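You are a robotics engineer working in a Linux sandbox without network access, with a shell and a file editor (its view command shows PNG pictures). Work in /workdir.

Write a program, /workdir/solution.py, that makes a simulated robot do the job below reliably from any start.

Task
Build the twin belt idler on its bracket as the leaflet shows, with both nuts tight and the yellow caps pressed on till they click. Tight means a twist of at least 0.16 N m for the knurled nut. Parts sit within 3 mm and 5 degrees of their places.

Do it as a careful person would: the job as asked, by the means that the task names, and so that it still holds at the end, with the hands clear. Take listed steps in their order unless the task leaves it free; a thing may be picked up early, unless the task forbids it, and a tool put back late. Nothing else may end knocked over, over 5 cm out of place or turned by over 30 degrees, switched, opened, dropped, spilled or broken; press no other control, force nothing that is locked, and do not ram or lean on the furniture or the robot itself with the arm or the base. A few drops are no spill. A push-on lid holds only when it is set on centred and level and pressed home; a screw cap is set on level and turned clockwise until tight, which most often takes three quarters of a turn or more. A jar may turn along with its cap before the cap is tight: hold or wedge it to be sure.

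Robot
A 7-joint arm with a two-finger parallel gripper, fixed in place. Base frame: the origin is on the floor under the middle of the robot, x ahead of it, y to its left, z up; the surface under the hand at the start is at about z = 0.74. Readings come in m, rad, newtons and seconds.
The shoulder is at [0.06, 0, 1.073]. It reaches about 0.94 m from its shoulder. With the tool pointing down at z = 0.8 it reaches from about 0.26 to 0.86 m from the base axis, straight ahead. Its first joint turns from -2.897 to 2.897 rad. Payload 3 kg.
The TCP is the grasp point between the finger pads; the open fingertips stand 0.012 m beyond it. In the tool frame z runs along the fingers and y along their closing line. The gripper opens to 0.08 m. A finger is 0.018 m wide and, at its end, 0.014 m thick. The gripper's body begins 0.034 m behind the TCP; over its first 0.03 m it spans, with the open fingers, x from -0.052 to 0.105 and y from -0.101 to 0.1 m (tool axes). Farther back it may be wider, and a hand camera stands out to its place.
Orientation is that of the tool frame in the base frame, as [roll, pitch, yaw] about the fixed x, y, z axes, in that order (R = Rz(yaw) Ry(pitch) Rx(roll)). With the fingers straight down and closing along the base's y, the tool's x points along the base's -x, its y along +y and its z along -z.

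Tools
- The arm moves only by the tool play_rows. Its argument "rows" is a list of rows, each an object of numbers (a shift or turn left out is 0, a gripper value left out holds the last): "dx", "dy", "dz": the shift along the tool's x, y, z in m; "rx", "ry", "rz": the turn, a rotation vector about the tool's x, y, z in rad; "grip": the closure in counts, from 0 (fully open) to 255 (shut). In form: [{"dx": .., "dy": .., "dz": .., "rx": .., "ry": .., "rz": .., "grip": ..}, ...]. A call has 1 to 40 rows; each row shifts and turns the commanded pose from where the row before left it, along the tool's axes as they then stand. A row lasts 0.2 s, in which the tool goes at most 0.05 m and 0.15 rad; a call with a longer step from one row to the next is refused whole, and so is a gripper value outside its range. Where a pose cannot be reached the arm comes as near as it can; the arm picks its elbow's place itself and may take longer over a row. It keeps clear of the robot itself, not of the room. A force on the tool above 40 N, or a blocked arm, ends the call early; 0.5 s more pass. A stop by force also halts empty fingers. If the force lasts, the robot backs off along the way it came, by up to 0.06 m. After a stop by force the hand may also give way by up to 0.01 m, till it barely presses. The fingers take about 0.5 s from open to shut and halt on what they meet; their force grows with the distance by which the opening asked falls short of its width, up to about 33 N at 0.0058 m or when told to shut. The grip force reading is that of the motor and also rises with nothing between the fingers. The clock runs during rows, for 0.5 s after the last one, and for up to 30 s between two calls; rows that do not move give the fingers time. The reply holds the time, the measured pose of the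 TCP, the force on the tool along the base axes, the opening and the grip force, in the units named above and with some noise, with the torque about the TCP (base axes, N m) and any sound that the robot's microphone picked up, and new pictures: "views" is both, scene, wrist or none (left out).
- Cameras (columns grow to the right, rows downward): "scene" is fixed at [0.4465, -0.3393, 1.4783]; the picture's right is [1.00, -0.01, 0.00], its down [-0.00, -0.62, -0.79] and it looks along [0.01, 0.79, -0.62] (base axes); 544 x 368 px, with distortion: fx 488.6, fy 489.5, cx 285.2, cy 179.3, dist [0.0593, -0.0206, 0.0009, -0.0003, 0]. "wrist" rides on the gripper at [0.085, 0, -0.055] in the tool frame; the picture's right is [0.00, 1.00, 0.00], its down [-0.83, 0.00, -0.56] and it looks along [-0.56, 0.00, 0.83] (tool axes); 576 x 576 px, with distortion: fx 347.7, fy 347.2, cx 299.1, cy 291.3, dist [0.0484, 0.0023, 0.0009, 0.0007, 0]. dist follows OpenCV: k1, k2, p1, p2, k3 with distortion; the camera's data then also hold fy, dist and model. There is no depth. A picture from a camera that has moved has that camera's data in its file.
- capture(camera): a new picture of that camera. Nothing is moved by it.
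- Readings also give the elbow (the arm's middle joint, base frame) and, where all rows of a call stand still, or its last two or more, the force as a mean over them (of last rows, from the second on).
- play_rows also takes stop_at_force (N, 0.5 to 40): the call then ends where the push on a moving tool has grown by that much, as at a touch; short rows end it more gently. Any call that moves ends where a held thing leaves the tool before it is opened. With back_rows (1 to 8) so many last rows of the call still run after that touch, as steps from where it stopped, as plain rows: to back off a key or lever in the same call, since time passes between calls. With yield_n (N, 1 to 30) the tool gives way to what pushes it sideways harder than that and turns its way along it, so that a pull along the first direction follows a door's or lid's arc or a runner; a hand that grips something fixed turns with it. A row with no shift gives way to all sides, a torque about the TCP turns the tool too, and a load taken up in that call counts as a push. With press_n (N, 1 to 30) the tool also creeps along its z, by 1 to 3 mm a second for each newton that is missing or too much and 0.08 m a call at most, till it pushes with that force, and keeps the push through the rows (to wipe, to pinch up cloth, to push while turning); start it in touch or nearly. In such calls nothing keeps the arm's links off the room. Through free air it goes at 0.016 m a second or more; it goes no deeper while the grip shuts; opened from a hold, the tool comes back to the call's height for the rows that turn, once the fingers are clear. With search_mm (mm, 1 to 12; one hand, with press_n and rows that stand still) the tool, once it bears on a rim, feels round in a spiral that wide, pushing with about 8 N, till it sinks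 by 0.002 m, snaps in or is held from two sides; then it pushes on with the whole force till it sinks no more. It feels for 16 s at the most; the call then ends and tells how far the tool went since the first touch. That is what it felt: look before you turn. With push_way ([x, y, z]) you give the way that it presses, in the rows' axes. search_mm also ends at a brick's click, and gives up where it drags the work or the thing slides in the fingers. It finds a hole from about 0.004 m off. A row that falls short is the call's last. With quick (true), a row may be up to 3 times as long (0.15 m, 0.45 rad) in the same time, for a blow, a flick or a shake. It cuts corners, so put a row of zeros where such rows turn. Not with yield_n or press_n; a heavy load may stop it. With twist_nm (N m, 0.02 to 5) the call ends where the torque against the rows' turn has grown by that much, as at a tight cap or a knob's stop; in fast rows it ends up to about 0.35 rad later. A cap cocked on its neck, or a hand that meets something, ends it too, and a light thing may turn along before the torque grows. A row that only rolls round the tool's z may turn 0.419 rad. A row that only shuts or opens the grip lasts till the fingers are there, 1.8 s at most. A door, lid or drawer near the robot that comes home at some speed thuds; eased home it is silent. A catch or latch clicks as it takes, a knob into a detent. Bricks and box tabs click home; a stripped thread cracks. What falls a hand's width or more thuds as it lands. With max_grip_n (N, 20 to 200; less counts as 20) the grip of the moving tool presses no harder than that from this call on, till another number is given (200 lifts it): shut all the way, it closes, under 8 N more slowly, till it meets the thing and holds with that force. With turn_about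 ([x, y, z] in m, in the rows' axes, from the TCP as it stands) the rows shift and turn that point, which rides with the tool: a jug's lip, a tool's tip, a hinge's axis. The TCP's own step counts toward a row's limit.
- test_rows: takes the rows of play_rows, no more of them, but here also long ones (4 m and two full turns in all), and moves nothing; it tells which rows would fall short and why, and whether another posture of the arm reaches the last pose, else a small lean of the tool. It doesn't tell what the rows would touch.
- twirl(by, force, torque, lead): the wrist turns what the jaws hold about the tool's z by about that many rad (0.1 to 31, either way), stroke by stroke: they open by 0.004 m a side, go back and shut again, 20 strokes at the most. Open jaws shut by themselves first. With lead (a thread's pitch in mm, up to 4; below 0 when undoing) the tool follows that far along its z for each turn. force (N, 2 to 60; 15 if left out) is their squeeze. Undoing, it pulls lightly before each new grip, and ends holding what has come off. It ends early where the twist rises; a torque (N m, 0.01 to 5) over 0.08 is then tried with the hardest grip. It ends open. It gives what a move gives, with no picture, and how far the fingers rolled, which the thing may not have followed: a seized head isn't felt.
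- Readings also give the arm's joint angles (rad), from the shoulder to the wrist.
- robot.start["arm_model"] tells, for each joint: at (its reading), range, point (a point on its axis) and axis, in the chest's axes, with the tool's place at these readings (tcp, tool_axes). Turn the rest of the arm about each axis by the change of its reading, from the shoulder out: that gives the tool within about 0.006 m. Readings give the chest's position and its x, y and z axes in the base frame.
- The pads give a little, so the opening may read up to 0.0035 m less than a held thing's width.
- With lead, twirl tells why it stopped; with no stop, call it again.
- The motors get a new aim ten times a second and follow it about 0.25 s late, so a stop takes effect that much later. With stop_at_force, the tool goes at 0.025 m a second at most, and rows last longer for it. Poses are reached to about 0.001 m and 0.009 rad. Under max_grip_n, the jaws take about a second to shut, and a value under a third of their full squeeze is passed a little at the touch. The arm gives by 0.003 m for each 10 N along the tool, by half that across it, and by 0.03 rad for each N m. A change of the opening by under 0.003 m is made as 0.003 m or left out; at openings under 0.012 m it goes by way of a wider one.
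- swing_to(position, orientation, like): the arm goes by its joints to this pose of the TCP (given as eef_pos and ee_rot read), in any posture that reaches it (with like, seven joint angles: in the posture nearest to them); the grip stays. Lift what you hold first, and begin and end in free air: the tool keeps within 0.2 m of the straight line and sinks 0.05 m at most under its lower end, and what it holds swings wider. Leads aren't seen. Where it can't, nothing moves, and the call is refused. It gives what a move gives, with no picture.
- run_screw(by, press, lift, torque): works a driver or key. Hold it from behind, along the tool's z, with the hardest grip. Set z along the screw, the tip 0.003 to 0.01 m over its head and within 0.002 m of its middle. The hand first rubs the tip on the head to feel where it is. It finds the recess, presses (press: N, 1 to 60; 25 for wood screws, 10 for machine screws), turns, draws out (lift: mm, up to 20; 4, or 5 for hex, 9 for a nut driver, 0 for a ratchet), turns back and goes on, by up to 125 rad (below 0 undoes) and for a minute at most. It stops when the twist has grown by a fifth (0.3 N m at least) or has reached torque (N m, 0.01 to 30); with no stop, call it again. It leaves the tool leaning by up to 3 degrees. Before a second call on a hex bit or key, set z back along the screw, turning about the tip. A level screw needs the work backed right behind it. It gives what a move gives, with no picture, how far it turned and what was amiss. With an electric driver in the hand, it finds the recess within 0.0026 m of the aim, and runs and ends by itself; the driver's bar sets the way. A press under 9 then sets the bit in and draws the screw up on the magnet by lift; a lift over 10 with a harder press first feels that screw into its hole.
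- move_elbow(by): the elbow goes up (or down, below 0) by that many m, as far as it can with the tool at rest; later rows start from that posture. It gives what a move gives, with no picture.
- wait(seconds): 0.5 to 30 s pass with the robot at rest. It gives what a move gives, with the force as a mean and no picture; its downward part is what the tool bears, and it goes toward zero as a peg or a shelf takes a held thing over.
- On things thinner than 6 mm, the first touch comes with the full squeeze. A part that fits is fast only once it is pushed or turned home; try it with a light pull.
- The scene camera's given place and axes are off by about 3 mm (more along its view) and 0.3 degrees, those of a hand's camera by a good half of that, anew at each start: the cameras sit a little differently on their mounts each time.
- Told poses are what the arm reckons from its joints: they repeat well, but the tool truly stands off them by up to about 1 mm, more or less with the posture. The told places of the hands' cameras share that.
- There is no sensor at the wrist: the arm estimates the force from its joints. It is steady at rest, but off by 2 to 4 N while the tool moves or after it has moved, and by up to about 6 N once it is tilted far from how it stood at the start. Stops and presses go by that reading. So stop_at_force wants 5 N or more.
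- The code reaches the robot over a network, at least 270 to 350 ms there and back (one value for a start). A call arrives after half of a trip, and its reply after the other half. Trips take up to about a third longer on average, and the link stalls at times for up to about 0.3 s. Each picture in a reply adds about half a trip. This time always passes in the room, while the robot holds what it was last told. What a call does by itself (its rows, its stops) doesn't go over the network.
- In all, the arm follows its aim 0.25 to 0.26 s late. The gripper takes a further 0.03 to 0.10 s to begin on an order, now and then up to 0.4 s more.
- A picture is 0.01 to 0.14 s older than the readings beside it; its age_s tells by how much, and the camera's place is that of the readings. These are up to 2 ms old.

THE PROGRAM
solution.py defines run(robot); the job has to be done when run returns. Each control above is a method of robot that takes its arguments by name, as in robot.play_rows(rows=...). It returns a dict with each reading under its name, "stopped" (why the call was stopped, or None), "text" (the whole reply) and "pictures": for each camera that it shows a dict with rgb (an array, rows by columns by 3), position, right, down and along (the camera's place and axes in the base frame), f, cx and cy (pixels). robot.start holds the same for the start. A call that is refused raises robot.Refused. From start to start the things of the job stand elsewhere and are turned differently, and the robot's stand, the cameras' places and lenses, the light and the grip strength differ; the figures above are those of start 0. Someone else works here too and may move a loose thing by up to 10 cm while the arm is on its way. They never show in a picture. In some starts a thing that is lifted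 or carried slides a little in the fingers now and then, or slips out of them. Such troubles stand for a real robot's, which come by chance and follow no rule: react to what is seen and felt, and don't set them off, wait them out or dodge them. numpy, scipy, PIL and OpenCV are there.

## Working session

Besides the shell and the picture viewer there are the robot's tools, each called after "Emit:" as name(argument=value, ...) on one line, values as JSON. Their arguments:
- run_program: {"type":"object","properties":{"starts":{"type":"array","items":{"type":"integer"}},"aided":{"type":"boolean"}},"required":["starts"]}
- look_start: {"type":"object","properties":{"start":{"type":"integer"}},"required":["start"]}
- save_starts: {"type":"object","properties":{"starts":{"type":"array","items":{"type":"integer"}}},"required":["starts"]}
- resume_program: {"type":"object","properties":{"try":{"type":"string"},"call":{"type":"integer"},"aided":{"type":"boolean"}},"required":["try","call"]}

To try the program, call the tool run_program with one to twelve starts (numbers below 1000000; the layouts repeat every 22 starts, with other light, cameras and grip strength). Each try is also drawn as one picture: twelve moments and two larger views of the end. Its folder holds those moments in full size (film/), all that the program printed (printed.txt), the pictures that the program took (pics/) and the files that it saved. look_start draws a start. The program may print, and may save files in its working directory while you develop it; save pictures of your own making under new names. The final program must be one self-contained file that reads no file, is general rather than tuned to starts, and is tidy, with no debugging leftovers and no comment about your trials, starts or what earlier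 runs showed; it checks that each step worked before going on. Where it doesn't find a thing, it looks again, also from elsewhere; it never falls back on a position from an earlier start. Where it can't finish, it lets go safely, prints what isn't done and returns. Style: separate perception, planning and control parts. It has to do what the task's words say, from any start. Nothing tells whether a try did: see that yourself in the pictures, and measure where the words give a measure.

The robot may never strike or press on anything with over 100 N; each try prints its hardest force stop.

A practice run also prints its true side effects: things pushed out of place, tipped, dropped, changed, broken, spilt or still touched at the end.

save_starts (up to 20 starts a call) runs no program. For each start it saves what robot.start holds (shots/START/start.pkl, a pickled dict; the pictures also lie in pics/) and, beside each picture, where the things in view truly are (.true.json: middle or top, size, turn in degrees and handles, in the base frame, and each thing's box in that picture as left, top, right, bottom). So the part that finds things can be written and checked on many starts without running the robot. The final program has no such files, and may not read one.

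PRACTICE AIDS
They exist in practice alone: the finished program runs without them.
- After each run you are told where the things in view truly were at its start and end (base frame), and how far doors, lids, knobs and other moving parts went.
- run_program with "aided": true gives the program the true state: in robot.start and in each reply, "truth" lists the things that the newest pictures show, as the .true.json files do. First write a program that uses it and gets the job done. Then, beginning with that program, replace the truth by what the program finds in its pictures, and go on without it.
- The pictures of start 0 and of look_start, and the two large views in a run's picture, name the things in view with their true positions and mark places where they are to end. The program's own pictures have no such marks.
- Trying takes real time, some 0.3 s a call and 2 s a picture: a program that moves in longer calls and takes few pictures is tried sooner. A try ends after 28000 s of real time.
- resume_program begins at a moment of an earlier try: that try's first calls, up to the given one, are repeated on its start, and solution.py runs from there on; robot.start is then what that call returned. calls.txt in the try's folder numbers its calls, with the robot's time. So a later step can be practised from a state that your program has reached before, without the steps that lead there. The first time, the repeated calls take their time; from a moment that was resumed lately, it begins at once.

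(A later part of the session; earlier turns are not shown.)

Emit:
run_program(starts=[540,541,542,543,544,545,546,547,548,549,555,558])

```text
start 540: the program ran to its end; ended at 704 s after 282 calls; force stops 0; side effects: none; picture: runs/049_start540/film.png
truly, at the start (base frame, m): spacer ring middle [0.123, 0.686, 0.753], turned -27.0 degrees; ball bearing middle [0.153, 0.761, 0.753], turned -27.0 degrees; ball bearing middle [0.263, 0.703, 0.753], turned -27.0 degrees; distance tube middle [0.23, 0.631, 0.755], turned -27.0 degrees; plain pulley middle [0.672, 0.419, 0.764], turned -55.0 degrees; dust shield middle [0.605, 0.372, 0.753], turned -55.0 degrees; rubber mount middle [0.233, 0.809, 0.758], turned -27.0 degrees; mount liner middle [0.78, 0.287, 0.761], turned -55.0 degrees; spacer ring middle [0.176, 0.658, 0.753], turned -27.0 degrees; ball bearing middle [0.208, 0.732, 0.753], turned -27.0 degrees; ball bearing middle [0.318, 0.675, 0.753], turned -27.0 degrees; distance tube middle [0.278, 0.605, 0.755], turned -27.0 degrees; ribbed pulley middle [0.724, 0.345, 0.764], turned -55.0 degrees; dust shield middle [0.654, 0.302, 0.753], turned -55.0 degrees; rubber mount middle [0.312, 0.768, 0.758], turned -27.0 degrees; mount liner middle [0.731, 0.252, 0.761], turned -55.0 degrees
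truly, at the end (base frame, m): plain pulley middle [0.458, 0.589, 0.789], turned -34.0 degrees; dust shield middle [0.517, 0.529, 0.811], turned -40.0 degrees; rubber mount middle [0.422, 0.626, 0.76], turned -81.0 degrees; mount liner middle [0.422, 0.625, 0.766], turned -51.0 degrees; ribbed pulley middle [0.517, 0.529, 0.789], turned -33.0 degrees; dust shield middle [0.458, 0.589, 0.811], turned -25.0 degrees; rubber mount middle [0.554, 0.492, 0.76], turned -38.0 degrees; mount liner middle [0.554, 0.493, 0.766], turned -19.0 degrees; knurled nut middle [0.517, 0.529, 0.823], turned -41.0 degrees; thread cap middle [0.517, 0.529, 0.836], turned -29.0 degrees; knurled nut middle [0.458, 0.589, 0.823], turned -28.0 degrees; thread cap middle [0.458, 0.589, 0.836], turned -17.0 degrees; idler bracket middle [0.488, 0.559, 0.793], turned -45.0 degrees; idler leaflet middle [0.628, 0.766, 0.873], turned -54.0 degrees; pulley parts board middle [0.655, 0.308, 0.75], turned -55.0 degrees; bearing parts board middle [0.233, 0.713, 0.744], turned -27.0 degrees
The idler is built: both nuts are tight and both caps have clicked.

start 541: the program ran to its end; ended at 1404 s after 263 calls; force stops 0; side effects: none; picture: runs/049_start541/film.png
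truly, at the start (base frame, m): spacer ring middle [0.142, 0.755, 0.753], turned -50.0 degrees; ball bearing middle [0.198, 0.813, 0.753], turned -50.0 degrees; ball bearing middle [0.278, 0.717, 0.753], turned -50.0 degrees; distance tube middle [0.219, 0.663, 0.755], turned -50.0 degrees; plain pulley middle [0.671, 0.425, 0.764], turned -46.0 degrees; dust shield middle [0.613, 0.368, 0.753], turned -46.0 degrees; rubber mount middle [0.29, 0.827, 0.758], turned -50.0 degrees; mount liner middle [0.799, 0.311, 0.761], turned -46.0 degrees; spacer ring middle [0.18, 0.709, 0.753], turned -50.0 degrees; ball bearing middle [0.238, 0.765, 0.753], turned -50.0 degrees; ball bearing middle [0.317, 0.67, 0.753], turned -50.0 degrees; distance tube middle [0.254, 0.621, 0.755], turned -50.0 degrees; ribbed pulley middle [0.734, 0.36, 0.764], turned -46.0 degrees; dust shield middle [0.672, 0.307, 0.753], turned -46.0 degrees; rubber mount middle [0.348, 0.758, 0.758], turned -50.0 degrees; mount liner middle [0.756, 0.27, 0.761], turned -46.0 degrees
truly, at the end (base frame, m): ball bearing middle [0.458, 0.588, 0.801], turned -68.0 degrees; plain pulley middle [0.458, 0.588, 0.789], turned -25.0 degrees; dust shield middle [0.613, 0.368, 0.753], turned -46.0 degrees; rubber mount middle [0.421, 0.625, 0.76], turned -101.0 degrees; mount liner middle [0.422, 0.625, 0.766], turned -37.0 degrees; rubber mount middle [0.554, 0.492, 0.76], turned -58.0 degrees; knurled nut middle [0.551, 0.325, 0.754], turned -46.0 degrees; thread cap middle [0.64, 0.234, 0.755], turned -46.0 degrees; knurled nut middle [0.596, 0.279, 0.754], turned -46.0 degrees; thread cap middle [0.678, 0.194, 0.755], turned -46.0 degrees; pulley parts board middle [0.671, 0.313, 0.75], turned -46.0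 degrees
right bearing: the bearing is no longer where it was
right bearing: the bearing slipped out of the fingers
left shield: the shield slipped out of the fingers
Stopped: a shield is nowhere to be seen. Not fitted: left shield, right shield, left nut, right nut, left cap, right cap.

start 542: the program ran to its end; ended at 712 s after 278 calls; force stops 0; side effects: none; picture: runs/049_start542/film.png
truly, at the start (base frame, m): spacer ring middle [0.112, 0.68, 0.753], turned -32.0 degrees; ball bearing middle [0.148, 0.752, 0.753], turned -32.0 degrees; ball bearing middle [0.253, 0.686, 0.753], turned -32.0 degrees; distance tube middle [0.213, 0.616, 0.755], turned -32.0 degrees; plain pulley middle [0.673, 0.397, 0.764], turned -57.0 degrees; dust shield middle [0.605, 0.352, 0.753], turned -57.0 degrees; rubber mount middle [0.231, 0.794, 0.758], turned -32.0 degrees; mount liner middle [0.777, 0.261, 0.761], turned -57.0 degrees; spacer ring middle [0.162, 0.648, 0.753], turned -32.0 degrees; ball bearing middle [0.2, 0.719, 0.753], turned -32.0 degrees; ball bearing middle [0.305, 0.652, 0.753], turned -32.0 degrees; distance tube middle [0.26, 0.586, 0.755], turned -32.0 degrees; ribbed pulley middle [0.723, 0.322, 0.764], turned -57.0 degrees; dust shield middle [0.651, 0.281, 0.753], turned -57.0 degrees; rubber mount middle [0.307, 0.746, 0.758], turned -32.0 degrees; mount liner middle [0.726, 0.228, 0.761], turned -57.0 degrees
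truly, at the end (base frame, m): plain pulley middle [0.458, 0.588, 0.789], turned -34.0 degrees; dust shield middle [0.518, 0.529, 0.811], turned -41.0 degrees; rubber mount middle [0.422, 0.625, 0.76], turned -86.0 degrees; mount liner middle [0.422, 0.625, 0.766], turned -51.0 degrees; ribbed pulley middle [0.517, 0.529, 0.789], turned -34.0 degrees; dust shield middle [0.458, 0.588, 0.811], turned -26.0 degrees; rubber mount middle [0.554, 0.492, 0.76], turned -44.0 degrees; mount liner middle [0.554, 0.492, 0.766], turned -20.0 degrees; knurled nut middle [0.517, 0.529, 0.823], turned -42.0 degrees; thread cap middle [0.517, 0.529, 0.836], turned -29.0 degrees; knurled nut middle [0.458, 0.588, 0.823], turned -29.0 degrees; thread cap middle [0.458, 0.588, 0.836], turned -18.0 degrees; idler bracket middle [0.488, 0.559, 0.793], turned -45.0 degrees; idler leaflet middle [0.681, 0.674, 0.873], turned -42.0 degrees; pulley parts board middle [0.652, 0.287, 0.75], turned -57.0 degrees; bearing parts board middle [0.224, 0.698, 0.744], turned -32.0 degrees
The idler is built: both nuts are tight and both caps have clicked.

start 543: the program ran to its end; ended at 724 s after 288 calls; force stops 0; side effects: none; picture: runs/049_start543/film.png
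truly, at the start (base frame, m): spacer ring middle [0.117, 0.709, 0.753], turned -35.0 degrees; ball bearing middle [0.155, 0.779, 0.753], turned -35.0 degrees; ball bearing middle [0.257, 0.709, 0.753], turned -35.0 degrees; distance tube middle [0.215, 0.641, 0.755], turned -35.0 degrees; plain pulley middle [0.705, 0.409, 0.764], turned -46.0 degrees; dust shield middle [0.647, 0.351, 0.753], turned -46.0 degrees; rubber mount middle [0.24, 0.818, 0.758], turned -35.0 degrees; mount liner middle [0.833, 0.296, 0.761], turned -46.0 degrees; spacer ring middle [0.166, 0.675, 0.753], turned -35.0 degrees; ball bearing middle [0.206, 0.744, 0.753], turned -35.0 degrees; ball bearing middle [0.308, 0.673, 0.753], turned -35.0 degrees; distance tube middle [0.26, 0.609, 0.755], turned -35.0 degrees; ribbed pulley middle [0.768, 0.344, 0.764], turned -46.0 degrees; dust shield middle [0.706, 0.291, 0.753], turned -46.0 degrees; rubber mount middle [0.314, 0.767, 0.758], turned -35.0 degrees; mount liner middle [0.79, 0.254, 0.761], turned -46.0 degrees
truly, at the end (base frame, m): plain pulley middle [0.458, 0.588, 0.789], turned -22.0 degrees; dust shield middle [0.517, 0.529, 0.811], turned -27.0 degrees; rubber mount middle [0.422, 0.625, 0.76], turned -87.0 degrees; mount liner middle [0.422, 0.625, 0.766], turned -36.0 degrees; ribbed pulley middle [0.517, 0.529, 0.789], turned -23.0 degrees; dust shield middle [0.458, 0.589, 0.811], turned -15.0 degrees; rubber mount middle [0.554, 0.492, 0.76], turned -46.0 degrees; mount liner middle [0.554, 0.492, 0.766], turned -9.0 degrees; knurled nut middle [0.517, 0.529, 0.823], turned -27.0 degrees; thread cap middle [0.517, 0.529, 0.836], turned -15.0 degrees; knurled nut middle [0.458, 0.589, 0.823], turned -14.0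 degrees; thread cap middle [0.458, 0.589, 0.838], turned -8.0 degrees; idler bracket middle [0.488, 0.559, 0.793], turned -45.0 degrees; idler leaflet middle [0.599, 0.744, 0.873], turned -46.0 degrees; pulley parts board middle [0.705, 0.297, 0.75], turned -46.0 degrees; bearing parts board middle [0.229, 0.722, 0.744], turned -35.0 degrees
The idler is built: both nuts are tight and both caps have clicked.

start 544: the program ran to its end; ended at 749 s after 288 calls; force stops 0; side effects: none; picture: runs/049_start544/film.png
truly, at the start (base frame, m): spacer ring middle [0.119, 0.708, 0.753], turned -26.0 degrees; ball bearing middle [0.147, 0.783, 0.753], turned -26.0 degrees; ball bearing middle [0.258, 0.728, 0.753], turned -26.0 degrees; distance tube middle [0.227, 0.655, 0.755], turned -26.0 degrees; plain pulley middle [0.645, 0.386, 0.764], turned -34.0 degrees; dust shield middle [0.599, 0.319, 0.753], turned -34.0 degrees; mount liner middle [0.792, 0.3, 0.761], turned -34.0 degrees; spacer ring middle [0.173, 0.681, 0.753], turned -26.0 degrees; ball bearing middle [0.203, 0.756, 0.753], turned -26.0 degrees; ball bearing middle [0.314, 0.701, 0.753], turned -26.0 degrees; distance tube middle [0.276, 0.631, 0.755], turned -26.0 degrees; ribbed pulley middle [0.72, 0.335, 0.764], turned -34.0 degrees; dust shield middle [0.669, 0.271, 0.753], turned -34.0 degrees; rubber mount middle [0.306, 0.794, 0.758], turned -26.0 degrees; mount liner middle [0.758, 0.251, 0.761], turned -34.0 degrees; knurled nut middle [0.547, 0.264, 0.754], turned -34.0 degrees
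truly, at the end (base frame, m): plain pulley middle [0.458, 0.588, 0.789], turned -12.0 degrees; dust shield middle [0.517, 0.529, 0.811], turned -17.0 degrees; rubber mount middle [0.422, 0.625, 0.76], turned -80.0 degrees; mount liner middle [0.422, 0.625, 0.766], turned -27.0 degrees; ribbed pulley middle [0.517, 0.529, 0.789], turned -13.0 degrees; dust shield middle [0.458, 0.589, 0.811], turned -2.0 degrees; rubber mount middle [0.554, 0.492, 0.76], turned -37.0 degrees; mount liner middle [0.554, 0.493, 0.766], turned 2.0 degrees; knurled nut middle [0.517, 0.529, 0.823], turned -14.0 degrees; thread cap middle [0.517, 0.529, 0.836], turned -3.0 degrees; knurled nut middle [0.458, 0.589, 0.823], turned -1.0 degrees; thread cap middle [0.458, 0.589, 0.836], turned 7.0 degrees; idler bracket middle [0.488, 0.559, 0.793], turned -45.0 degrees; idler leaflet middle [0.658, 0.74, 0.873], turned -53.0 degrees; pulley parts board middle [0.667, 0.277, 0.75], turned -34.0 degrees; bearing parts board middle [0.228, 0.738, 0.744], turned -26.0 degrees
left bearing: the bearing slipped out of the fingers
The idler is built: both nuts are tight and both caps have clicked.

start 545: the program ran to its end; ended at 798 s after 300 calls; force stops 0; side effects: none; picture: runs/049_start545/film.png
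truly, at the start (base frame, m): ball bearing middle [0.142, 0.78, 0.753], turned -24.0 degrees; ball bearing middle [0.255, 0.729, 0.753], turned -24.0 degrees; distance tube middle [0.226, 0.655, 0.755], turned -24.0 degrees; plain pulley middle [0.691, 0.44, 0.764], turned -45.0 degrees; dust shield middle [0.633, 0.382, 0.753], turned -45.0 degrees; rubber mount middle [0.219, 0.833, 0.758], turned -24.0 degrees; mount liner middle [0.819, 0.328, 0.761], turned -45.0 degrees; spacer ring middle [0.171, 0.679, 0.753], turned -24.0 degrees; ball bearing middle [0.199, 0.755, 0.753], turned -24.0 degrees; ball bearing middle [0.312, 0.704, 0.753], turned -24.0 degrees; distance tube middle [0.276, 0.632, 0.755], turned -24.0 degrees; ribbed pulley middle [0.754, 0.376, 0.764], turned -45.0 degrees; dust shield middle [0.693, 0.322, 0.753], turned -45.0 degrees; rubber mount middle [0.301, 0.796, 0.758], turned -24.0 degrees; mount liner middle [0.777, 0.286, 0.761], turned -45.0 degrees; knurled nut middle [0.572, 0.339, 0.754], turned -45.0 degrees
truly, at the end (base frame, m): plain pulley middle [0.458, 0.589, 0.789], turned -24.0 degrees; dust shield middle [0.517, 0.529, 0.811], turned -30.0 degrees; rubber mount middle [0.422, 0.626, 0.76], turned -79.0 degrees; mount liner middle [0.422, 0.625, 0.766], turned -38.0 degrees; ribbed pulley middle [0.517, 0.529, 0.789], turned -24.0 degrees; dust shield middle [0.458, 0.589, 0.811], turned -15.0 degrees; rubber mount middle [0.554, 0.492, 0.76], turned -36.0 degrees; mount liner middle [0.554, 0.492, 0.766], turned -12.0 degrees; knurled nut middle [0.517, 0.529, 0.823], turned -30.0 degrees; thread cap middle [0.517, 0.529, 0.836], turned -18.0 degrees; knurled nut middle [0.458, 0.589, 0.823], turned -17.0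 degrees; thread cap middle [0.458, 0.589, 0.836], turned -8.0 degrees; idler bracket middle [0.488, 0.559, 0.793], turned -45.0 degrees; idler leaflet middle [0.59, 0.799, 0.873], turned -46.0 degrees; pulley parts board middle [0.692, 0.329, 0.75], turned -45.0 degrees; bearing parts board middle [0.225, 0.737, 0.744], turned -24.0 degrees
right bearing: the bearing slipped out of the fingers
The idler is built: both nuts are tight and both caps have clicked.

start 546: the program ran to its end; ended at 750 s after 290 calls; force stops 0; side effects: none; picture: runs/049_start546/film.png
truly, at the start (base frame, m): spacer ring middle [0.089, 0.785, 0.753], turned -65.0 degrees; ball bearing middle [0.21, 0.713, 0.753], turned -65.0 degrees; distance tube middle [0.139, 0.676, 0.755], turned -65.0 degrees; plain pulley middle [0.699, 0.379, 0.764], turned -67.0 degrees; dust shield middle [0.624, 0.346, 0.753], turned -67.0 degrees; mount liner middle [0.778, 0.228, 0.761], turned -67.0 degrees; spacer ring middle [0.114, 0.731, 0.753], turned -65.0 degrees; ball bearing middle [0.184, 0.77, 0.753], turned -65.0 degrees; ball bearing middle [0.236, 0.657, 0.753], turned -65.0 degrees; distance tube middle [0.162, 0.626, 0.755], turned -65.0 degrees; ribbed pulley middle [0.735, 0.297, 0.764], turned -67.0 degrees; dust shield middle [0.658, 0.268, 0.753], turned -67.0 degrees; mount liner middle [0.723, 0.204, 0.761], turned -67.0 degrees; knurled nut middle [0.551, 0.328, 0.754], turned -67.0 degrees; thread cap middle [0.602, 0.211, 0.755], turned -67.0 degrees; knurled nut middle [0.577, 0.269, 0.754], turned -67.0 degrees
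truly, at the end (base frame, m): plain pulley middle [0.458, 0.588, 0.789], turned -41.0 degrees; dust shield middle [0.458, 0.589, 0.811], turned -42.0 degrees; rubber mount middle [0.421, 0.625, 0.76], turned -117.0 degrees; mount liner middle [0.421, 0.625, 0.766], turned -52.0 degrees; ribbed pulley middle [0.517, 0.529, 0.789], turned -41.0 degrees; dust shield middle [0.517, 0.529, 0.811], turned -42.0 degrees; rubber mount middle [0.554, 0.492, 0.76], turned -81.0 degrees; mount liner middle [0.553, 0.493, 0.766], turned -27.0 degrees; knurled nut middle [0.458, 0.589, 0.823], turned -44.0 degrees; thread cap middle [0.517, 0.529, 0.836], turned -39.0 degrees; knurled nut middle [0.517, 0.529, 0.823], turned -45.0 degrees; thread cap middle [0.458, 0.589, 0.836], turned -27.0 degrees; idler bracket middle [0.488, 0.559, 0.793], turned -45.0 degrees; idler leaflet middle [0.635, 0.781, 0.873], turned -42.0 degrees; pulley parts board middle [0.66, 0.275, 0.75], turned -67.0 degrees; bearing parts board middle [0.193, 0.739, 0.744], turned -65.0 degrees
The idler is built: both nuts are tight and both caps have clicked.

start 547: the program ran to its end; ended at 1206 s after 297 calls; force stops 0; side effects: none; picture: runs/049_start547/film.png
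truly, at the start (base frame, m): spacer ring middle [0.105, 0.665, 0.753], turned -18.0 degrees; ball bearing middle [0.122, 0.744, 0.753], turned -18.0 degrees; ball bearing middle [0.24, 0.706, 0.753], turned -18.0 degrees; distance tube middle [0.219, 0.628, 0.755], turned -18.0 degrees; plain pulley middle [0.649, 0.427, 0.764], turned -48.0 degrees; dust shield middle [0.588, 0.373, 0.753], turned -48.0 degrees; rubber mount middle [0.192, 0.805, 0.758], turned -18.0 degrees; mount liner middle [0.772, 0.309, 0.761], turned -48.0 degrees; spacer ring middle [0.162, 0.647, 0.753], turned -18.0 degrees; ball bearing middle [0.181, 0.725, 0.753], turned -18.0 degrees; ball bearing middle [0.299, 0.687, 0.753], turned -18.0 degrees; distance tube middle [0.271, 0.611, 0.755], turned -18.0 degrees; ribbed pulley middle [0.709, 0.36, 0.764], turned -48.0 degrees; dust shield middle [0.645, 0.309, 0.753], turned -48.0 degrees; rubber mount middle [0.278, 0.777, 0.758], turned -18.0 degrees; mount liner middle [0.727, 0.269, 0.761], turned -48.0 degrees
truly, at the end (base frame, m): plain pulley middle [0.458, 0.589, 0.789], turned -29.0 degrees; dust shield middle [0.518, 0.529, 0.811], turned -33.0 degrees; rubber mount middle [0.554, 0.492, 0.76], turned -18.0 degrees; mount liner middle [0.421, 0.626, 0.766], turned -40.0 degrees; ribbed pulley middle [0.517, 0.529, 0.789], turned -28.0 degrees; dust shield middle [0.458, 0.588, 0.811], turned -20.0 degrees; rubber mount middle [0.421, 0.625, 0.76], turned -67.0 degrees; mount liner middle [0.554, 0.492, 0.766], turned -10.0 degrees; knurled nut middle [0.525, 0.332, 0.754], turned -48.0 degrees; thread cap middle [0.61, 0.238, 0.755], turned -48.0 degrees; thread cap middle [0.647, 0.197, 0.755], turned -48.0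 degrees; bearing parts board middle [0.209, 0.71, 0.744], turned -18.0 degrees
left rubber mount: the rubber mount is no longer where it was
right spacer: the spacer slipped out of the fingers
right shield: the shield slipped out of the fingers
left nut: the nut slipped out of the fingers
Stopped: a nut is nowhere to be seen. Not fitted: left nut, right nut, left cap, right cap.

start 548: the program ran to its end; ended at 684 s after 277 calls; force stops 0; side effects: none; picture: runs/049_start548/film.png
truly, at the start (base frame, m): spacer ring middle [0.124, 0.684, 0.753], turned -28.0 degrees; ball bearing middle [0.154, 0.759, 0.753], turned -28.0 degrees; ball bearing middle [0.264, 0.7, 0.753], turned -28.0 degrees; distance tube middle [0.23, 0.628, 0.755], turned -28.0 degrees; plain pulley middle [0.708, 0.391, 0.764], turned -59.0 degrees; dust shield middle [0.638, 0.349, 0.753], turned -59.0 degrees; rubber mount middle [0.235, 0.807, 0.758], turned -28.0 degrees; mount liner middle [0.806, 0.251, 0.761], turned -59.0 degrees; spacer ring middle [0.177, 0.656, 0.753], turned -28.0 degrees; ball bearing middle [0.209, 0.73, 0.753], turned -28.0 degrees; ball bearing middle [0.318, 0.671, 0.753], turned -28.0 degrees; distance tube middle [0.278, 0.602, 0.755], turned -28.0 degrees; ribbed pulley middle [0.754, 0.314, 0.764], turned -59.0 degrees; dust shield middle [0.681, 0.276, 0.753], turned -59.0 degrees; rubber mount middle [0.314, 0.764, 0.758], turned -28.0 degrees; mount liner middle [0.754, 0.22, 0.761], turned -59.0 degrees
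truly, at the end (base frame, m): plain pulley middle [0.458, 0.588, 0.789], turned -35.0 degrees; dust shield middle [0.517, 0.529, 0.811], turned -41.0 degrees; rubber mount middle [0.422, 0.625, 0.76], turned -84.0 degrees; mount liner middle [0.421, 0.625, 0.766], turned -47.0 degrees; ribbed pulley middle [0.517, 0.529, 0.789], turned -35.0 degrees; dust shield middle [0.458, 0.589, 0.811], turned -27.0 degrees; rubber mount middle [0.553, 0.492, 0.76], turned -37.0 degrees; mount liner middle [0.553, 0.492, 0.766], turned -21.0 degrees; knurled nut middle [0.517, 0.529, 0.823], turned -42.0 degrees; thread cap middle [0.517, 0.529, 0.836], turned -32.0 degrees; knurled nut middle [0.458, 0.589, 0.823], turned -29.0 degrees; thread cap middle [0.458, 0.589, 0.836], turned -19.0 degrees; idler bracket middle [0.488, 0.559, 0.793], turned -45.0 degrees; idler leaflet middle [0.632, 0.755, 0.873], turned -55.0 degrees; pulley parts board middle [0.682, 0.282, 0.75], turned -59.0 degrees; bearing parts board middle [0.234, 0.71, 0.744], turned -28.0 degrees
The idler is built: both nuts are tight and both caps have clicked.

start 549: the program ran to its end; ended at 736 s after 282 calls; force stops 0; side effects: none; picture: runs/049_start549/film.png
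truly, at the start (base frame, m): spacer ring middle [0.061, 0.699, 0.753], turned -46.0 degrees; ball bearing middle [0.113, 0.761, 0.753], turned -46.0 degrees; ball bearing middle [0.199, 0.672, 0.753], turned -46.0 degrees; distance tube middle [0.144, 0.613, 0.755], turned -46.0 degrees; plain pulley middle [0.73, 0.437, 0.764], turned -43.0 degrees; dust shield middle [0.674, 0.376, 0.753], turned -43.0 degrees; rubber mount middle [0.204, 0.782, 0.758], turned -46.0 degrees; mount liner middle [0.863, 0.33, 0.761], turned -43.0 degrees; spacer ring middle [0.102, 0.656, 0.753], turned -46.0 degrees; ball bearing middle [0.156, 0.716, 0.753], turned -46.0 degrees; ball bearing middle [0.242, 0.627, 0.753], turned -46.0 degrees; distance tube middle [0.182, 0.574, 0.755], turned -46.0 degrees; ribbed pulley middle [0.796, 0.376, 0.764], turned -43.0 degrees; dust shield middle [0.736, 0.319, 0.753], turned -43.0 degrees; rubber mount middle [0.266, 0.717, 0.758], turned -46.0 degrees; mount liner middle [0.822, 0.286, 0.761], turned -43.0 degrees
truly, at the end (base frame, m): plain pulley middle [0.459, 0.588, 0.789], turned -20.0 degrees; dust shield middle [0.517, 0.528, 0.811], turned -25.0 degrees; rubber mount middle [0.422, 0.625, 0.76], turned -105.0 degrees; mount liner middle [0.422, 0.625, 0.766], turned -33.0 degrees; ribbed pulley middle [0.518, 0.529, 0.789], turned -21.0 degrees; dust shield middle [0.458, 0.588, 0.811], turned -12.0 degrees; rubber mount middle [0.554, 0.492, 0.76], turned -58.0 degrees; mount liner middle [0.554, 0.492, 0.766], turned -7.0 degrees; knurled nut middle [0.518, 0.528, 0.823], turned -25.0 degrees; thread cap middle [0.518, 0.528, 0.836], turned -15.0 degrees; knurled nut middle [0.458, 0.588, 0.823], turned -12.0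 degrees; thread cap middle [0.458, 0.588, 0.836], turned -4.0 degrees; idler bracket middle [0.488, 0.558, 0.793], turned -45.0 degrees; idler leaflet middle [0.568, 0.751, 0.873], turned -53.0 degrees; pulley parts board middle [0.735, 0.325, 0.75], turned -43.0 degrees; bearing parts board middle [0.174, 0.69, 0.744], turned -46.0 degrees
The idler is built: both nuts are tight and both caps have clicked.

start 555: the program ran to its end; ended at 813 s after 295 calls; force stops 0; side effects: none; picture: runs/049_start555/film.png
truly, at the start (base frame, m): spacer ring middle [0.658, 0.501, 0.753], turned -113.0 degrees; ball bearing middle [0.734, 0.477, 0.753], turned -113.0 degrees; ball bearing middle [0.685, 0.363, 0.753], turned -113.0 degrees; distance tube middle [0.61, 0.391, 0.755], turned -113.0 degrees; plain pulley middle [0.711, -0.178, 0.764], turned -100.0 degrees; dust shield middle [0.63, -0.164, 0.753], turned -100.0 degrees; rubber mount middle [0.789, 0.401, 0.758], turned -113.0 degrees; mount liner middle [0.692, -0.348, 0.761], turned -100.0 degrees; spacer ring middle [0.634, 0.446, 0.753], turned -113.0 degrees; ball bearing middle [0.71, 0.42, 0.753], turned -113.0 degrees; ball bearing middle [0.66, 0.306, 0.753], turned -113.0 degrees; distance tube middle [0.588, 0.34, 0.755], turned -113.0 degrees; ribbed pulley middle [0.695, -0.267, 0.764], turned -100.0 degrees; dust shield middle [0.615, -0.247, 0.753], turned -100.0 degrees; rubber mount middle [0.753, 0.318, 0.758], turned -113.0 degrees; mount liner middle [0.633, -0.337, 0.761], turned -100.0 degrees
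truly, at the end (base frame, m): plain pulley middle [0.74, 0.092, 0.789], turned -77.0 degrees; dust shield middle [0.74, 0.008, 0.811], turned -84.0 degrees; rubber mount middle [0.74, 0.144, 0.76], turned -158.0 degrees; mount liner middle [0.74, 0.143, 0.766], turned -82.0 degrees; ribbed pulley middle [0.74, 0.008, 0.789], turned -77.0 degrees; dust shield middle [0.74, 0.092, 0.811], turned -69.0 degrees; rubber mount middle [0.74, -0.044, 0.76], turned -116.0 degrees; mount liner middle [0.74, -0.044, 0.766], turned -65.0 degrees; knurled nut middle [0.74, 0.008, 0.823], turned -84.0 degrees; thread cap middle [0.74, 0.008, 0.836], turned -71.0 degrees; knurled nut middle [0.74, 0.092, 0.823], turned -70.0 degrees; thread cap middle [0.74, 0.092, 0.836], turned -58.0 degrees; idler bracket middle [0.74, 0.05, 0.793], turned -90.0 degrees; idler leaflet middle [0.95, -0.082, 0.873], turned -97.0 degrees; pulley parts board middle [0.62, -0.243, 0.75], turned -100.0 degrees; bearing parts board middle [0.693, 0.393, 0.744], turned -113.0 degrees
left tube: the tube is no longer where it was
The idler is built: both nuts are tight and both caps have clicked.

start 558: the program ran to its end; ended at 914 s after 317 calls; force stops 0; side effects: none; picture: runs/049_start558/film.png
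truly, at the start (base frame, m): spacer ring middle [0.631, 0.476, 0.753], turned -100.0 degrees; ball bearing middle [0.711, 0.469, 0.753], turned -100.0 degrees; ball bearing middle [0.689, 0.347, 0.753], turned -100.0 degrees; distance tube middle [0.609, 0.358, 0.755], turned -100.0 degrees; plain pulley middle [0.809, -0.166, 0.764], turned -83.0 degrees; dust shield middle [0.727, -0.176, 0.753], turned -83.0 degrees; rubber mount middle [0.781, 0.408, 0.758], turned -100.0 degrees; mount liner middle [0.841, -0.334, 0.761], turned -83.0 degrees; spacer ring middle [0.62, 0.417, 0.753], turned -100.0 degrees; ball bearing middle [0.7, 0.408, 0.753], turned -100.0 degrees; ball bearing middle [0.678, 0.286, 0.753], turned -100.0 degrees; distance tube middle [0.599, 0.304, 0.755], turned -100.0 degrees; ribbed pulley middle [0.819, -0.256, 0.764], turned -83.0 degrees; dust shield middle [0.737, -0.26, 0.753], turned -83.0 degrees; rubber mount middle [0.765, 0.319, 0.758], turned -100.0 degrees; mount liner middle [0.781, -0.341, 0.761], turned -83.0 degrees
truly, at the end (base frame, m): plain pulley middle [0.741, 0.091, 0.789], turned -63.0 degrees; dust shield middle [0.74, 0.008, 0.811], turned -68.0 degrees; rubber mount middle [0.741, 0.143, 0.76], turned -147.0 degrees; mount liner middle [0.741, 0.143, 0.766], turned -77.0 degrees; ribbed pulley middle [0.74, 0.007, 0.789], turned -64.0 degrees; dust shield middle [0.74, 0.091, 0.811], turned -55.0 degrees; rubber mount middle [0.74, -0.045, 0.76], turned -107.0 degrees; mount liner middle [0.74, -0.045, 0.766], turned -57.0 degrees; knurled nut middle [0.74, 0.007, 0.823], turned -67.0 degrees; thread cap middle [0.74, 0.007, 0.836], turned -57.0 degrees; knurled nut middle [0.74, 0.091, 0.823], turned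 -54.0 degrees; thread cap middle [0.74, 0.091, 0.836], turned -45.0 degrees; idler bracket middle [0.74, 0.049, 0.793], turned -90.0 degrees; idler leaflet middle [1.01, -0.021, 0.873], turned -88.0 degrees; pulley parts board middle [0.741, -0.255, 0.75], turned -83.0 degrees; bearing parts board middle [0.689, 0.379, 0.744], turned -100.0 degrees
right liner: the liner slipped out of the fingers
The idler is built: both nuts are tight and both caps have clicked.
```

View /workdir/runs/049_start541/film.png

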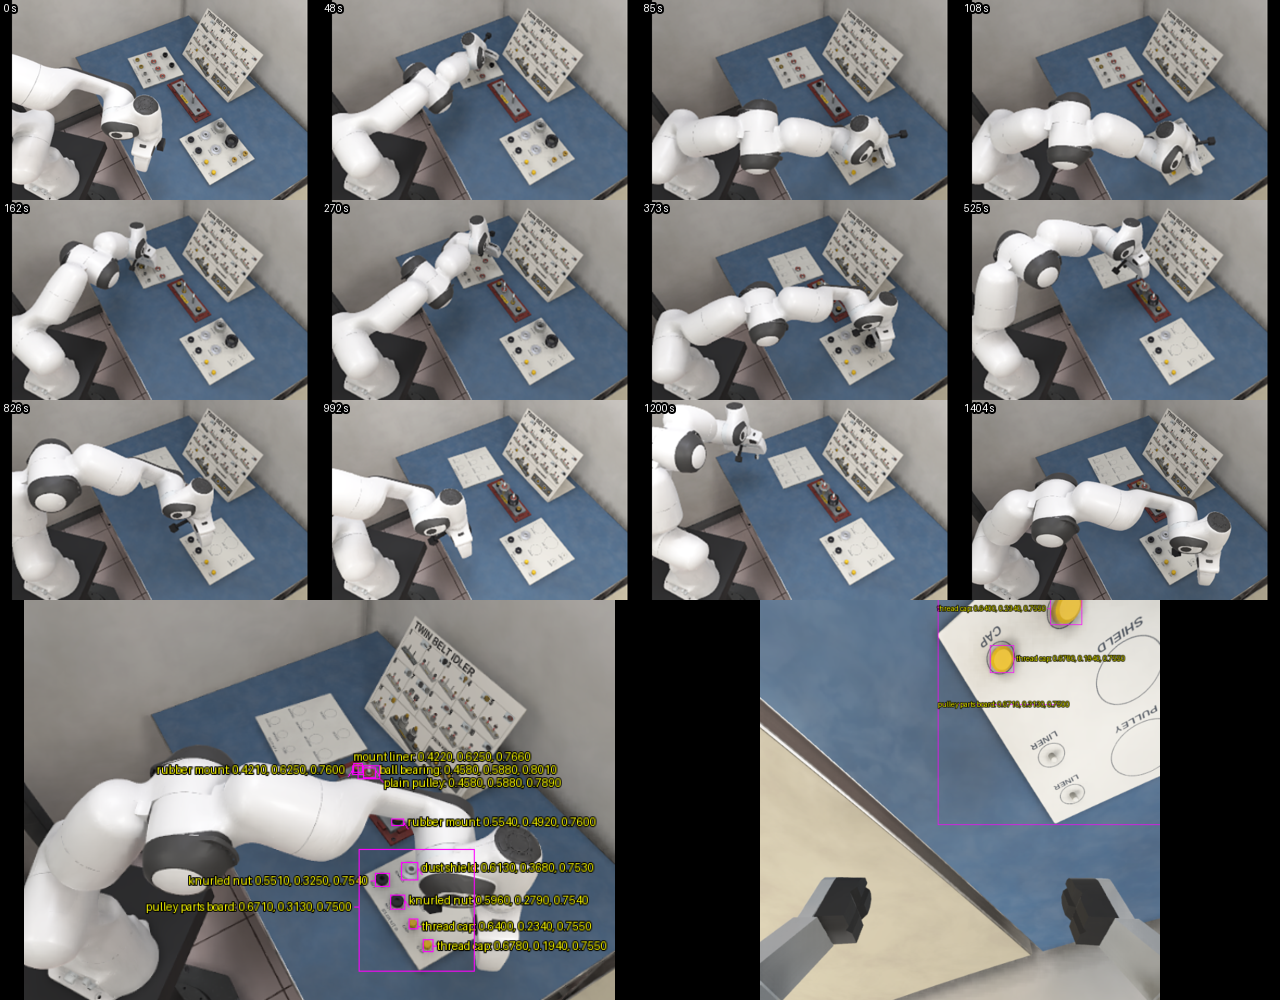

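View /workdir/runs/049_start547/film.png

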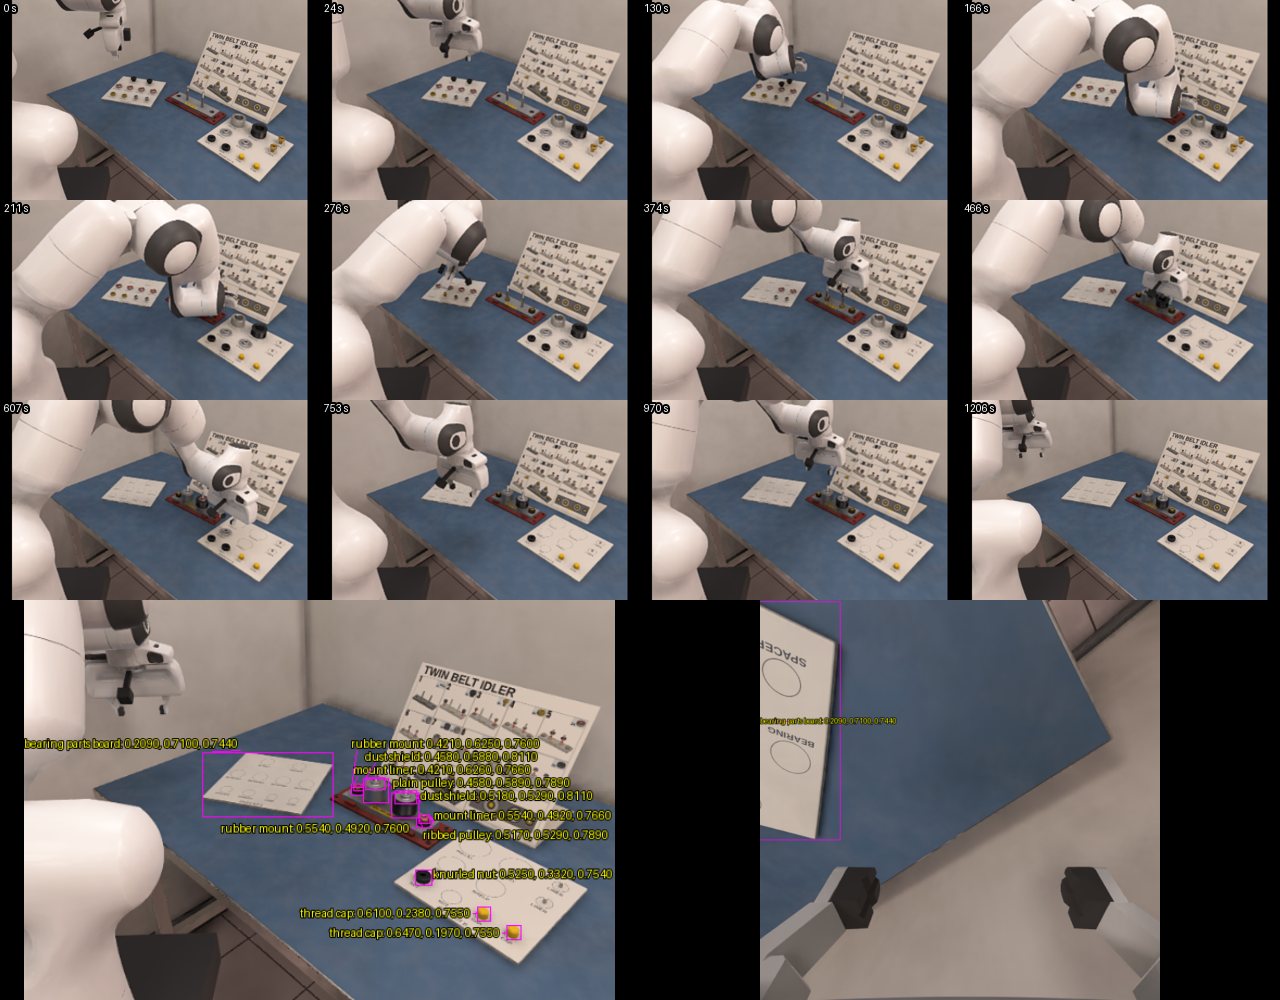

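```bash
cd /workdir && for s in 541 547; do d=runs/049_start$s; ls $d $d/film; ls $d/pics | grep png | tr '\n' ' '; echo; awk '{print $1, $2}' $d/calls.txt | tail -110 | tr '\n' ';'; echo; done
```

```text
runs/049_start541:
calls.txt
film
film.png
pics
printed.txt
solution.py

runs/049_start541/film:
00_0s.png
01_48s.png
02_85s.png
03_108s.png
04_162s.png
05_270s.png
06_373s.png
07_525s.png
08_826s.png
09_992s.png
10_1200s.png
11_1404s.png
000_scene.png 000_wrist.png 001_wrist.png 002_wrist.png 004_wrist.png 005_wrist.png 007_wrist.png 008_wrist.png 010_wrist.png 011_wrist.png 013_wrist.png 014_wrist.png 018_wrist.png 020_wrist.png 025_wrist.png 027_wrist.png 031_wrist.png 032_wrist.png 038_wrist.png 039_wrist.png 043_wrist.png 045_wrist.png 051_wrist.png 052_wrist.png 056_wrist.png 058_wrist.png 063_wrist.png 064_wrist.png 068_wrist.png 069_wrist.png 074_wrist.png 076_wrist.png 080_wrist.png 081_wrist.png 086_wrist.png 087_wrist.png 091_wrist.png 092_wrist.png 097_wrist.png 098_wrist.png 101_wrist.png 102_wrist.png 103_wrist.png 104_wrist.png 106_wrist.png 107_wrist.png 108_wrist.png 112_wrist.png 113_wrist.png 118_wrist.png 119_wrist.png 123_wrist.png 124_wrist.png 131_wrist.png 132_wrist.png 135_wrist.png 136_wrist.png 141_wrist.png 142_wrist.png 145_wrist.png 147_wrist.png 151_wrist.png 152_wrist.png 156_wrist.png 157_wrist.png 161_wrist.png 162_wrist.png 166_wrist.png 167_wrist.png 171_wrist.png 172_wrist.png 176_wrist.png 177_wrist.png 179_wrist.png 180_wrist.png 181_wrist.png 182_wrist.png 186_wrist.png 193_wrist.png 195_wrist.png 196_wrist.png 197_wrist.png 200_wrist.png 201_wrist.png 206_wrist.png 207_wrist.png 210_wrist.png 211_wrist.png 213_wrist.png 214_wrist.png 216_wrist.png 217_wrist.png 218_wrist.png 219_wrist.png 221_wrist.png 222_wrist.png 223_wrist.png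 224_wrist.png 225_wrist.png 226_wrist.png 228_wrist.png 229_wrist.png 230_wrist.png 232_wrist.png 233_wrist.png 234_wrist.png 235_wrist.png 236_wrist.png 237_wrist.png 239_wrist.png 240_wrist.png 241_wrist.png 242_wrist.png 243_wrist.png 244_wrist.png 246_wrist.png 247_wrist.png 248_wrist.png 249_wrist.png 250_wrist.png 251_wrist.png 253_wrist.png 254_wrist.png 255_wrist.png 256_wrist.png 257_wrist.png 258_wrist.png 260_wrist.png 261_wrist.png 262_wrist.png 263_wrist.png 264_wrist.png 265_wrist.png 267_wrist.png 268_wrist.png 269_wrist.png 270_wrist.png 271_wrist.png 272_wrist.png 274_wrist.png 275_wrist.png 276_wrist.png 277_wrist.png 278_wrist.png 279_wrist.png 281_wrist.png 282_wrist.png 283_wrist.png 284_wrist.png 285_wrist.png 286_wrist.png 288_wrist.png 289_wrist.png 290_wrist.png 291_wrist.png 292_wrist.png 293_wrist.png 295_wrist.png 296_wrist.png 297_wrist.png 298_wrist.png 302_wrist.png 303_wrist.png 305_wrist.png 306_wrist.png 307_wrist.png 308_wrist.png 309_wrist.png 310_wrist.png 311_wrist.png 313_wrist.png 314_wrist.png 315_wrist.png 316_wrist.png 
154 465.5;155 468.5;156 470.6;157 472.4;158 474.3;159 487.9;160 490.0;161 492.7;162 494.2;163 497.5;164 499.3;165 502.4;166 503.9;167 505.7;168 509.1;169 511.2;170 513.9;171 515.3;172 519.0;173 520.6;174 522.7;175 524.7;176 526.9;177 528.8;178 530.7;179 555.6;180 557.4;181 559.3;182 581.0;183 582.9;184 584.8;185 617.2;186 619.1;187 621.0;188 653.2;189 655.1;190 657.0;191 679.5;192 681.3;193 683.2;194 715.5;195 717.5;196 719.4;197 735.1;198 737.0;199 738.8;200 768.4;201 770.2;202 772.1;203 792.7;204 794.5;205 796.4;206 825.8;207 827.7;208 829.5;209 862.0;210 863.9;211 865.7;212 881.5;213 883.4;214 885.2;215 901.0;216 902.9;217 904.8;218 931.8;219 933.7;220 935.5;221 962.0;222 963.9;223 965.8;224 991.9;225 993.8;226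 995.7;227 1028.1;228 1030.0;229 1031.8;230 1063.0;231 1064.9;232 1066.7;233 1089.8;234 1091.7;235 1093.6;236 1126.9;237 1128.7;238 1130.6;239 1163.0;240 1164.9;241 1166.8;242 1199.6;243 1201.5;244 1203.4;245 1234.7;246 1236.6;247 1238.2;248 1240.7;249 1243.8;250 1246.3;251 1277.9;252 1279.9;253 1281.8;254 1310.8;255 1312.7;256 1314.5;257 1343.7;258 1345.6;259 1347.4;260 1371.5;261 1373.4;262 1375.3;263 1404.0;
runs/049_start547:
calls.txt
film
film.png
pics
printed.txt
solution.py

runs/049_start547/film:
00_0s.png
01_24s.png
02_130s.png
03_166s.png
04_211s.png
05_276s.png
06_374s.png
07_466s.png
08_607s.png
09_753s.png
10_970s.png
11_1206s.png
000_scene.png 000_wrist.png 001_wrist.png 002_wrist.png 004_wrist.png 005_wrist.png 007_wrist.png 008_wrist.png 010_wrist.png 011_wrist.png 013_wrist.png 014_wrist.png 017_wrist.png 019_wrist.png 020_wrist.png 021_wrist.png 023_wrist.png 024_wrist.png 025_wrist.png 029_wrist.png 032_wrist.png 033_wrist.png 038_wrist.png 039_wrist.png 043_wrist.png 044_wrist.png 049_wrist.png 050_wrist.png 054_wrist.png 055_wrist.png 060_wrist.png 061_wrist.png 065_wrist.png 066_wrist.png 071_wrist.png 072_wrist.png 076_wrist.png 077_wrist.png 082_wrist.png 083_wrist.png 087_wrist.png 088_wrist.png 090_wrist.png 091_wrist.png 092_wrist.png 093_wrist.png 097_wrist.png 105_wrist.png 106_wrist.png 107_wrist.png 108_wrist.png 112_wrist.png 113_wrist.png 117_wrist.png 119_wrist.png 122_wrist.png 123_wrist.png 128_wrist.png 129_wrist.png 132_wrist.png 133_wrist.png 138_wrist.png 139_wrist.png 142_wrist.png 143_wrist.png 148_wrist.png 149_wrist.png 152_wrist.png 153_wrist.png 158_wrist.png 159_wrist.png 162_wrist.png 163_wrist.png 168_wrist.png 169_wrist.png 172_wrist.png 173_wrist.png 178_wrist.png 179_wrist.png 182_wrist.png 183_wrist.png 190_wrist.png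 191_wrist.png 192_wrist.png 196_wrist.png 197_wrist.png 198_wrist.png 202_wrist.png 203_wrist.png 207_wrist.png 208_wrist.png 211_wrist.png 212_wrist.png 217_wrist.png 218_wrist.png 221_wrist.png 222_wrist.png 224_wrist.png 225_wrist.png 226_wrist.png 227_wrist.png 231_wrist.png 232_wrist.png 236_wrist.png 237_wrist.png 240_wrist.png 241_wrist.png 243_wrist.png 245_wrist.png 246_wrist.png 247_wrist.png 248_wrist.png 249_wrist.png 250_wrist.png 252_wrist.png 253_wrist.png 254_wrist.png 255_wrist.png 257_wrist.png 258_wrist.png 259_wrist.png 260_wrist.png 261_wrist.png 262_wrist.png 263_wrist.png 265_wrist.png 266_wrist.png 267_wrist.png 268_wrist.png 269_wrist.png 270_wrist.png 271_wrist.png 273_wrist.png 274_wrist.png 275_wrist.png 276_wrist.png 277_wrist.png 278_wrist.png 279_wrist.png 280_wrist.png 281_wrist.png 283_wrist.png 284_wrist.png 285_wrist.png 286_wrist.png 287_wrist.png 288_wrist.png 289_wrist.png 290_wrist.png 291_wrist.png 293_wrist.png 294_wrist.png 295_wrist.png 296_wrist.png 297_wrist.png 298_wrist.png 299_wrist.png 300_wrist.png 301_wrist.png 303_wrist.png 304_wrist.png 305_wrist.png 306_wrist.png 307_wrist.png 308_wrist.png 309_wrist.png 310_wrist.png 311_wrist.png 313_wrist.png 314_wrist.png 315_wrist.png 316_wrist.png 317_wrist.png 318_wrist.png 319_wrist.png 320_wrist.png 321_wrist.png 323_wrist.png 324_wrist.png 325_wrist.png 326_wrist.png 327_wrist.png 328_wrist.png 329_wrist.png 330_wrist.png 331_wrist.png 333_wrist.png 334_wrist.png 335_wrist.png 336_wrist.png 337_wrist.png 338_wrist.png 339_wrist.png 340_wrist.png 
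188 563.6;189 565.0;190 566.8;191 568.4;192 570.5;193 572.3;194 574.0;195 606.6;196 608.6;197 611.2;198 612.6;199 615.9;200 617.7;201 620.5;202 622.0;203 623.9;204 627.1;205 629.2;206 631.8;207 633.1;208 635.8;209 637.4;210 639.4;211 641.2;212 643.0;213 658.6;214 660.4;215 662.2;216 676.8;217 678.6;218 680.4;219 711.9;220 713.7;221 715.5;222 732.5;223 734.4;224 736.1;225 749.1;226 751.0;227 752.8;228 765.9;229 767.6;230 769.4;231 786.0;232 787.9;233 789.7;234 811.6;235 813.4;236 815.2;237 830.1;238 831.9;239 833.8;240 844.4;241 846.3;242 848.1;243 862.1;244 863.9;245 865.7;246 876.9;247 878.7;248 880.5;249 898.4;250 900.2;251 902.0;252 917.9;253 919.7;254 921.5;255 934.5;256 936.4;257 938.1;258 950.7;259 952.5;260 954.3;261 969.9;262 971.7;263 973.5;264 998.0;265 999.8;266 1001.6;267 1013.2;268 1015.0;269 1016.8;270 1030.9;271 1032.7;272 1034.5;273 1051.5;274 1053.4;275 1055.2;276 1071.0;277 1072.8;278 1074.6;279 1092.6;280 1094.4;281 1096.2;282 1115.2;283 1117.0;284 1118.8;285 1139.6;286 1141.4;287 1143.2;288 1153.4;289 1155.2;290 1157.0;291 1174.1;292 1175.9;293 1177.7;294 1193.4;295 1195.2;296 1197.1;297 1206.2;
```

```bash
cd /workdir && cat dev/lib.py | head -60; cat > dev/mont.py <<'E'
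import sys,cv2,numpy as np
d=sys.argv[1]; ims=[]
for i in sys.argv[2:]:
    im=cv2.imread(f'runs/{d}/pics/{int(i):03d}_wrist.png')[::-1,::-1].copy()
    cv2.putText(im,'#'+i,(3,14),0,.5,(255,0,255),1); ims.append(im)
while len(ims)%3: ims.append(0*ims[0])
cv2.imwrite('pics/a.png',np.vstack([np.hstack(ims[k:k+3]) for k in range(0,len(ims),3)]))
E
python3 dev/mont.py 049_start541 211 213 214 216 217 218; cp pics/a.png pics/b.png; python3 dev/mont.py 049_start547 241 243 245 246 247 248
```

```text
import pickle,glob,time,sys,os,numpy as np
np.set_printoptions(precision=2,suppress=True,linewidth=200)
exec(compile(''.join(open(f).read() for f in sorted(glob.glob('/workdir/src/*.py'))),'/workdir/solution.py','exec'))
def toolpose(r): return np.array(r['eef_pos']),Rotation.from_euler('xyz',r['ee_rot']).as_matrix()
def mkview(r,mount=np.zeros(6)):
    v=View(r['pictures']['wrist'],mount); v.hide_fingers(*toolpose(r),r['gripper_width']); return v
def montage(ims,cols,out='/workdir/pics/a.png'):
    h=max(i.shape[0] for i in ims); w=max(i.shape[1] for i in ims)
    M=np.zeros(((len(ims)+cols-1)//cols*h,cols*w,3),np.uint8)
    for k,i in enumerate(ims): M[k//cols*h:k//cols*h+i.shape[0],k%cols*w:k%cols*w+i.shape[1]]=i
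    cv2.imwrite(out,M)
NAMES={'rubber mount':MOUNT,'mount liner':LINER,'spacer ring':SPACER,'ball bearing':BEARING,'distance tube':TUBE,'plain pulley':PLAIN_PULLEY,'ribbed pulley':RIBBED_PULLEY,'dust shield':SHIELD,'knurled nut':NUT,'thread cap':CAP}
def truth(r,L):
    T=[(NAMES[k['name']],np.array(k['centre'])) for k in r['truth'] if k['name'] in NAMES and NAMES[k['name']] not in (NUT,CAP)]
    sh=[k for k in L[0]['truth'] if k['name']=='dust shield']; p=[k for k in L[0]['truth'] if k['name']=='plain pulley'][0]; l=[k for k in L[0]['truth'] if k['name']=='mount liner'][0]
    u=level(np.radians(p['yaw'])); w=np.cross(UP,u); o=np.array(sh[0]['centre'])
    for k,a in ((NUT,-.0117),(NUT,.052),(CAP,.115),(CAP,.170)): T.append((k,o+a*u-.074*w))
    return T
def data():
    C=pickle.load(open('/workdir/dev/cal.pkl','rb'))
    for f in C:
        m,o,y=C[f]; yield f[5:16],pickle.load(open(f,'rb')),m,Bracket(o,y)
def crop(v,part,size=300,label='',half=None):
    px=v.project(part.placed(part_outline(part,v.eye)[0])); c=(px.max(0)+px.min(0))/2; half=half or (px.max(0)-px.min(0)).max()*.7
    s=size/2/half; M=np.array([[s,0,size/2-s*c[0]],[0,s,size/2-s*c[1]]])
    im=cv2.warpAffine((255*np.clip(v.rgb/230,0,1)**.8).astype(np.uint8)[...,::-1].copy(),M,(size,size),flags=cv2.INTER_CUBIC)
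    for p in px: cv2.circle(im,tuple(((p*s+M[:,2])*4).round().astype(int).tolist()),4,(0,255,0),-1,cv2.LINE_AA,2)
    im=im[::-1,::-1].copy(); cv2.putText(im,label,(3,14),0,.45,(255,0,255),1); return im
import re
def setup(run):
    txt=open('/workdir/runs/%s/log.txt'%run).read()
    m=np.array(re.search(r'calib \[(.*?)\]',txt)[1].split(),float)*MM
    b=Bracket(np.array(eval(re.search(r'origin=array\((.*?)\)',txt)[1])),float(re.search(r'yaw=np.float64\((.*?)\)',txt)[1]))
    return pickle.load(open('/workdir/runs/%s/log.pkl'%run,'rb')),m,b
BYNAME={k.name:k for k in KINDS}
```

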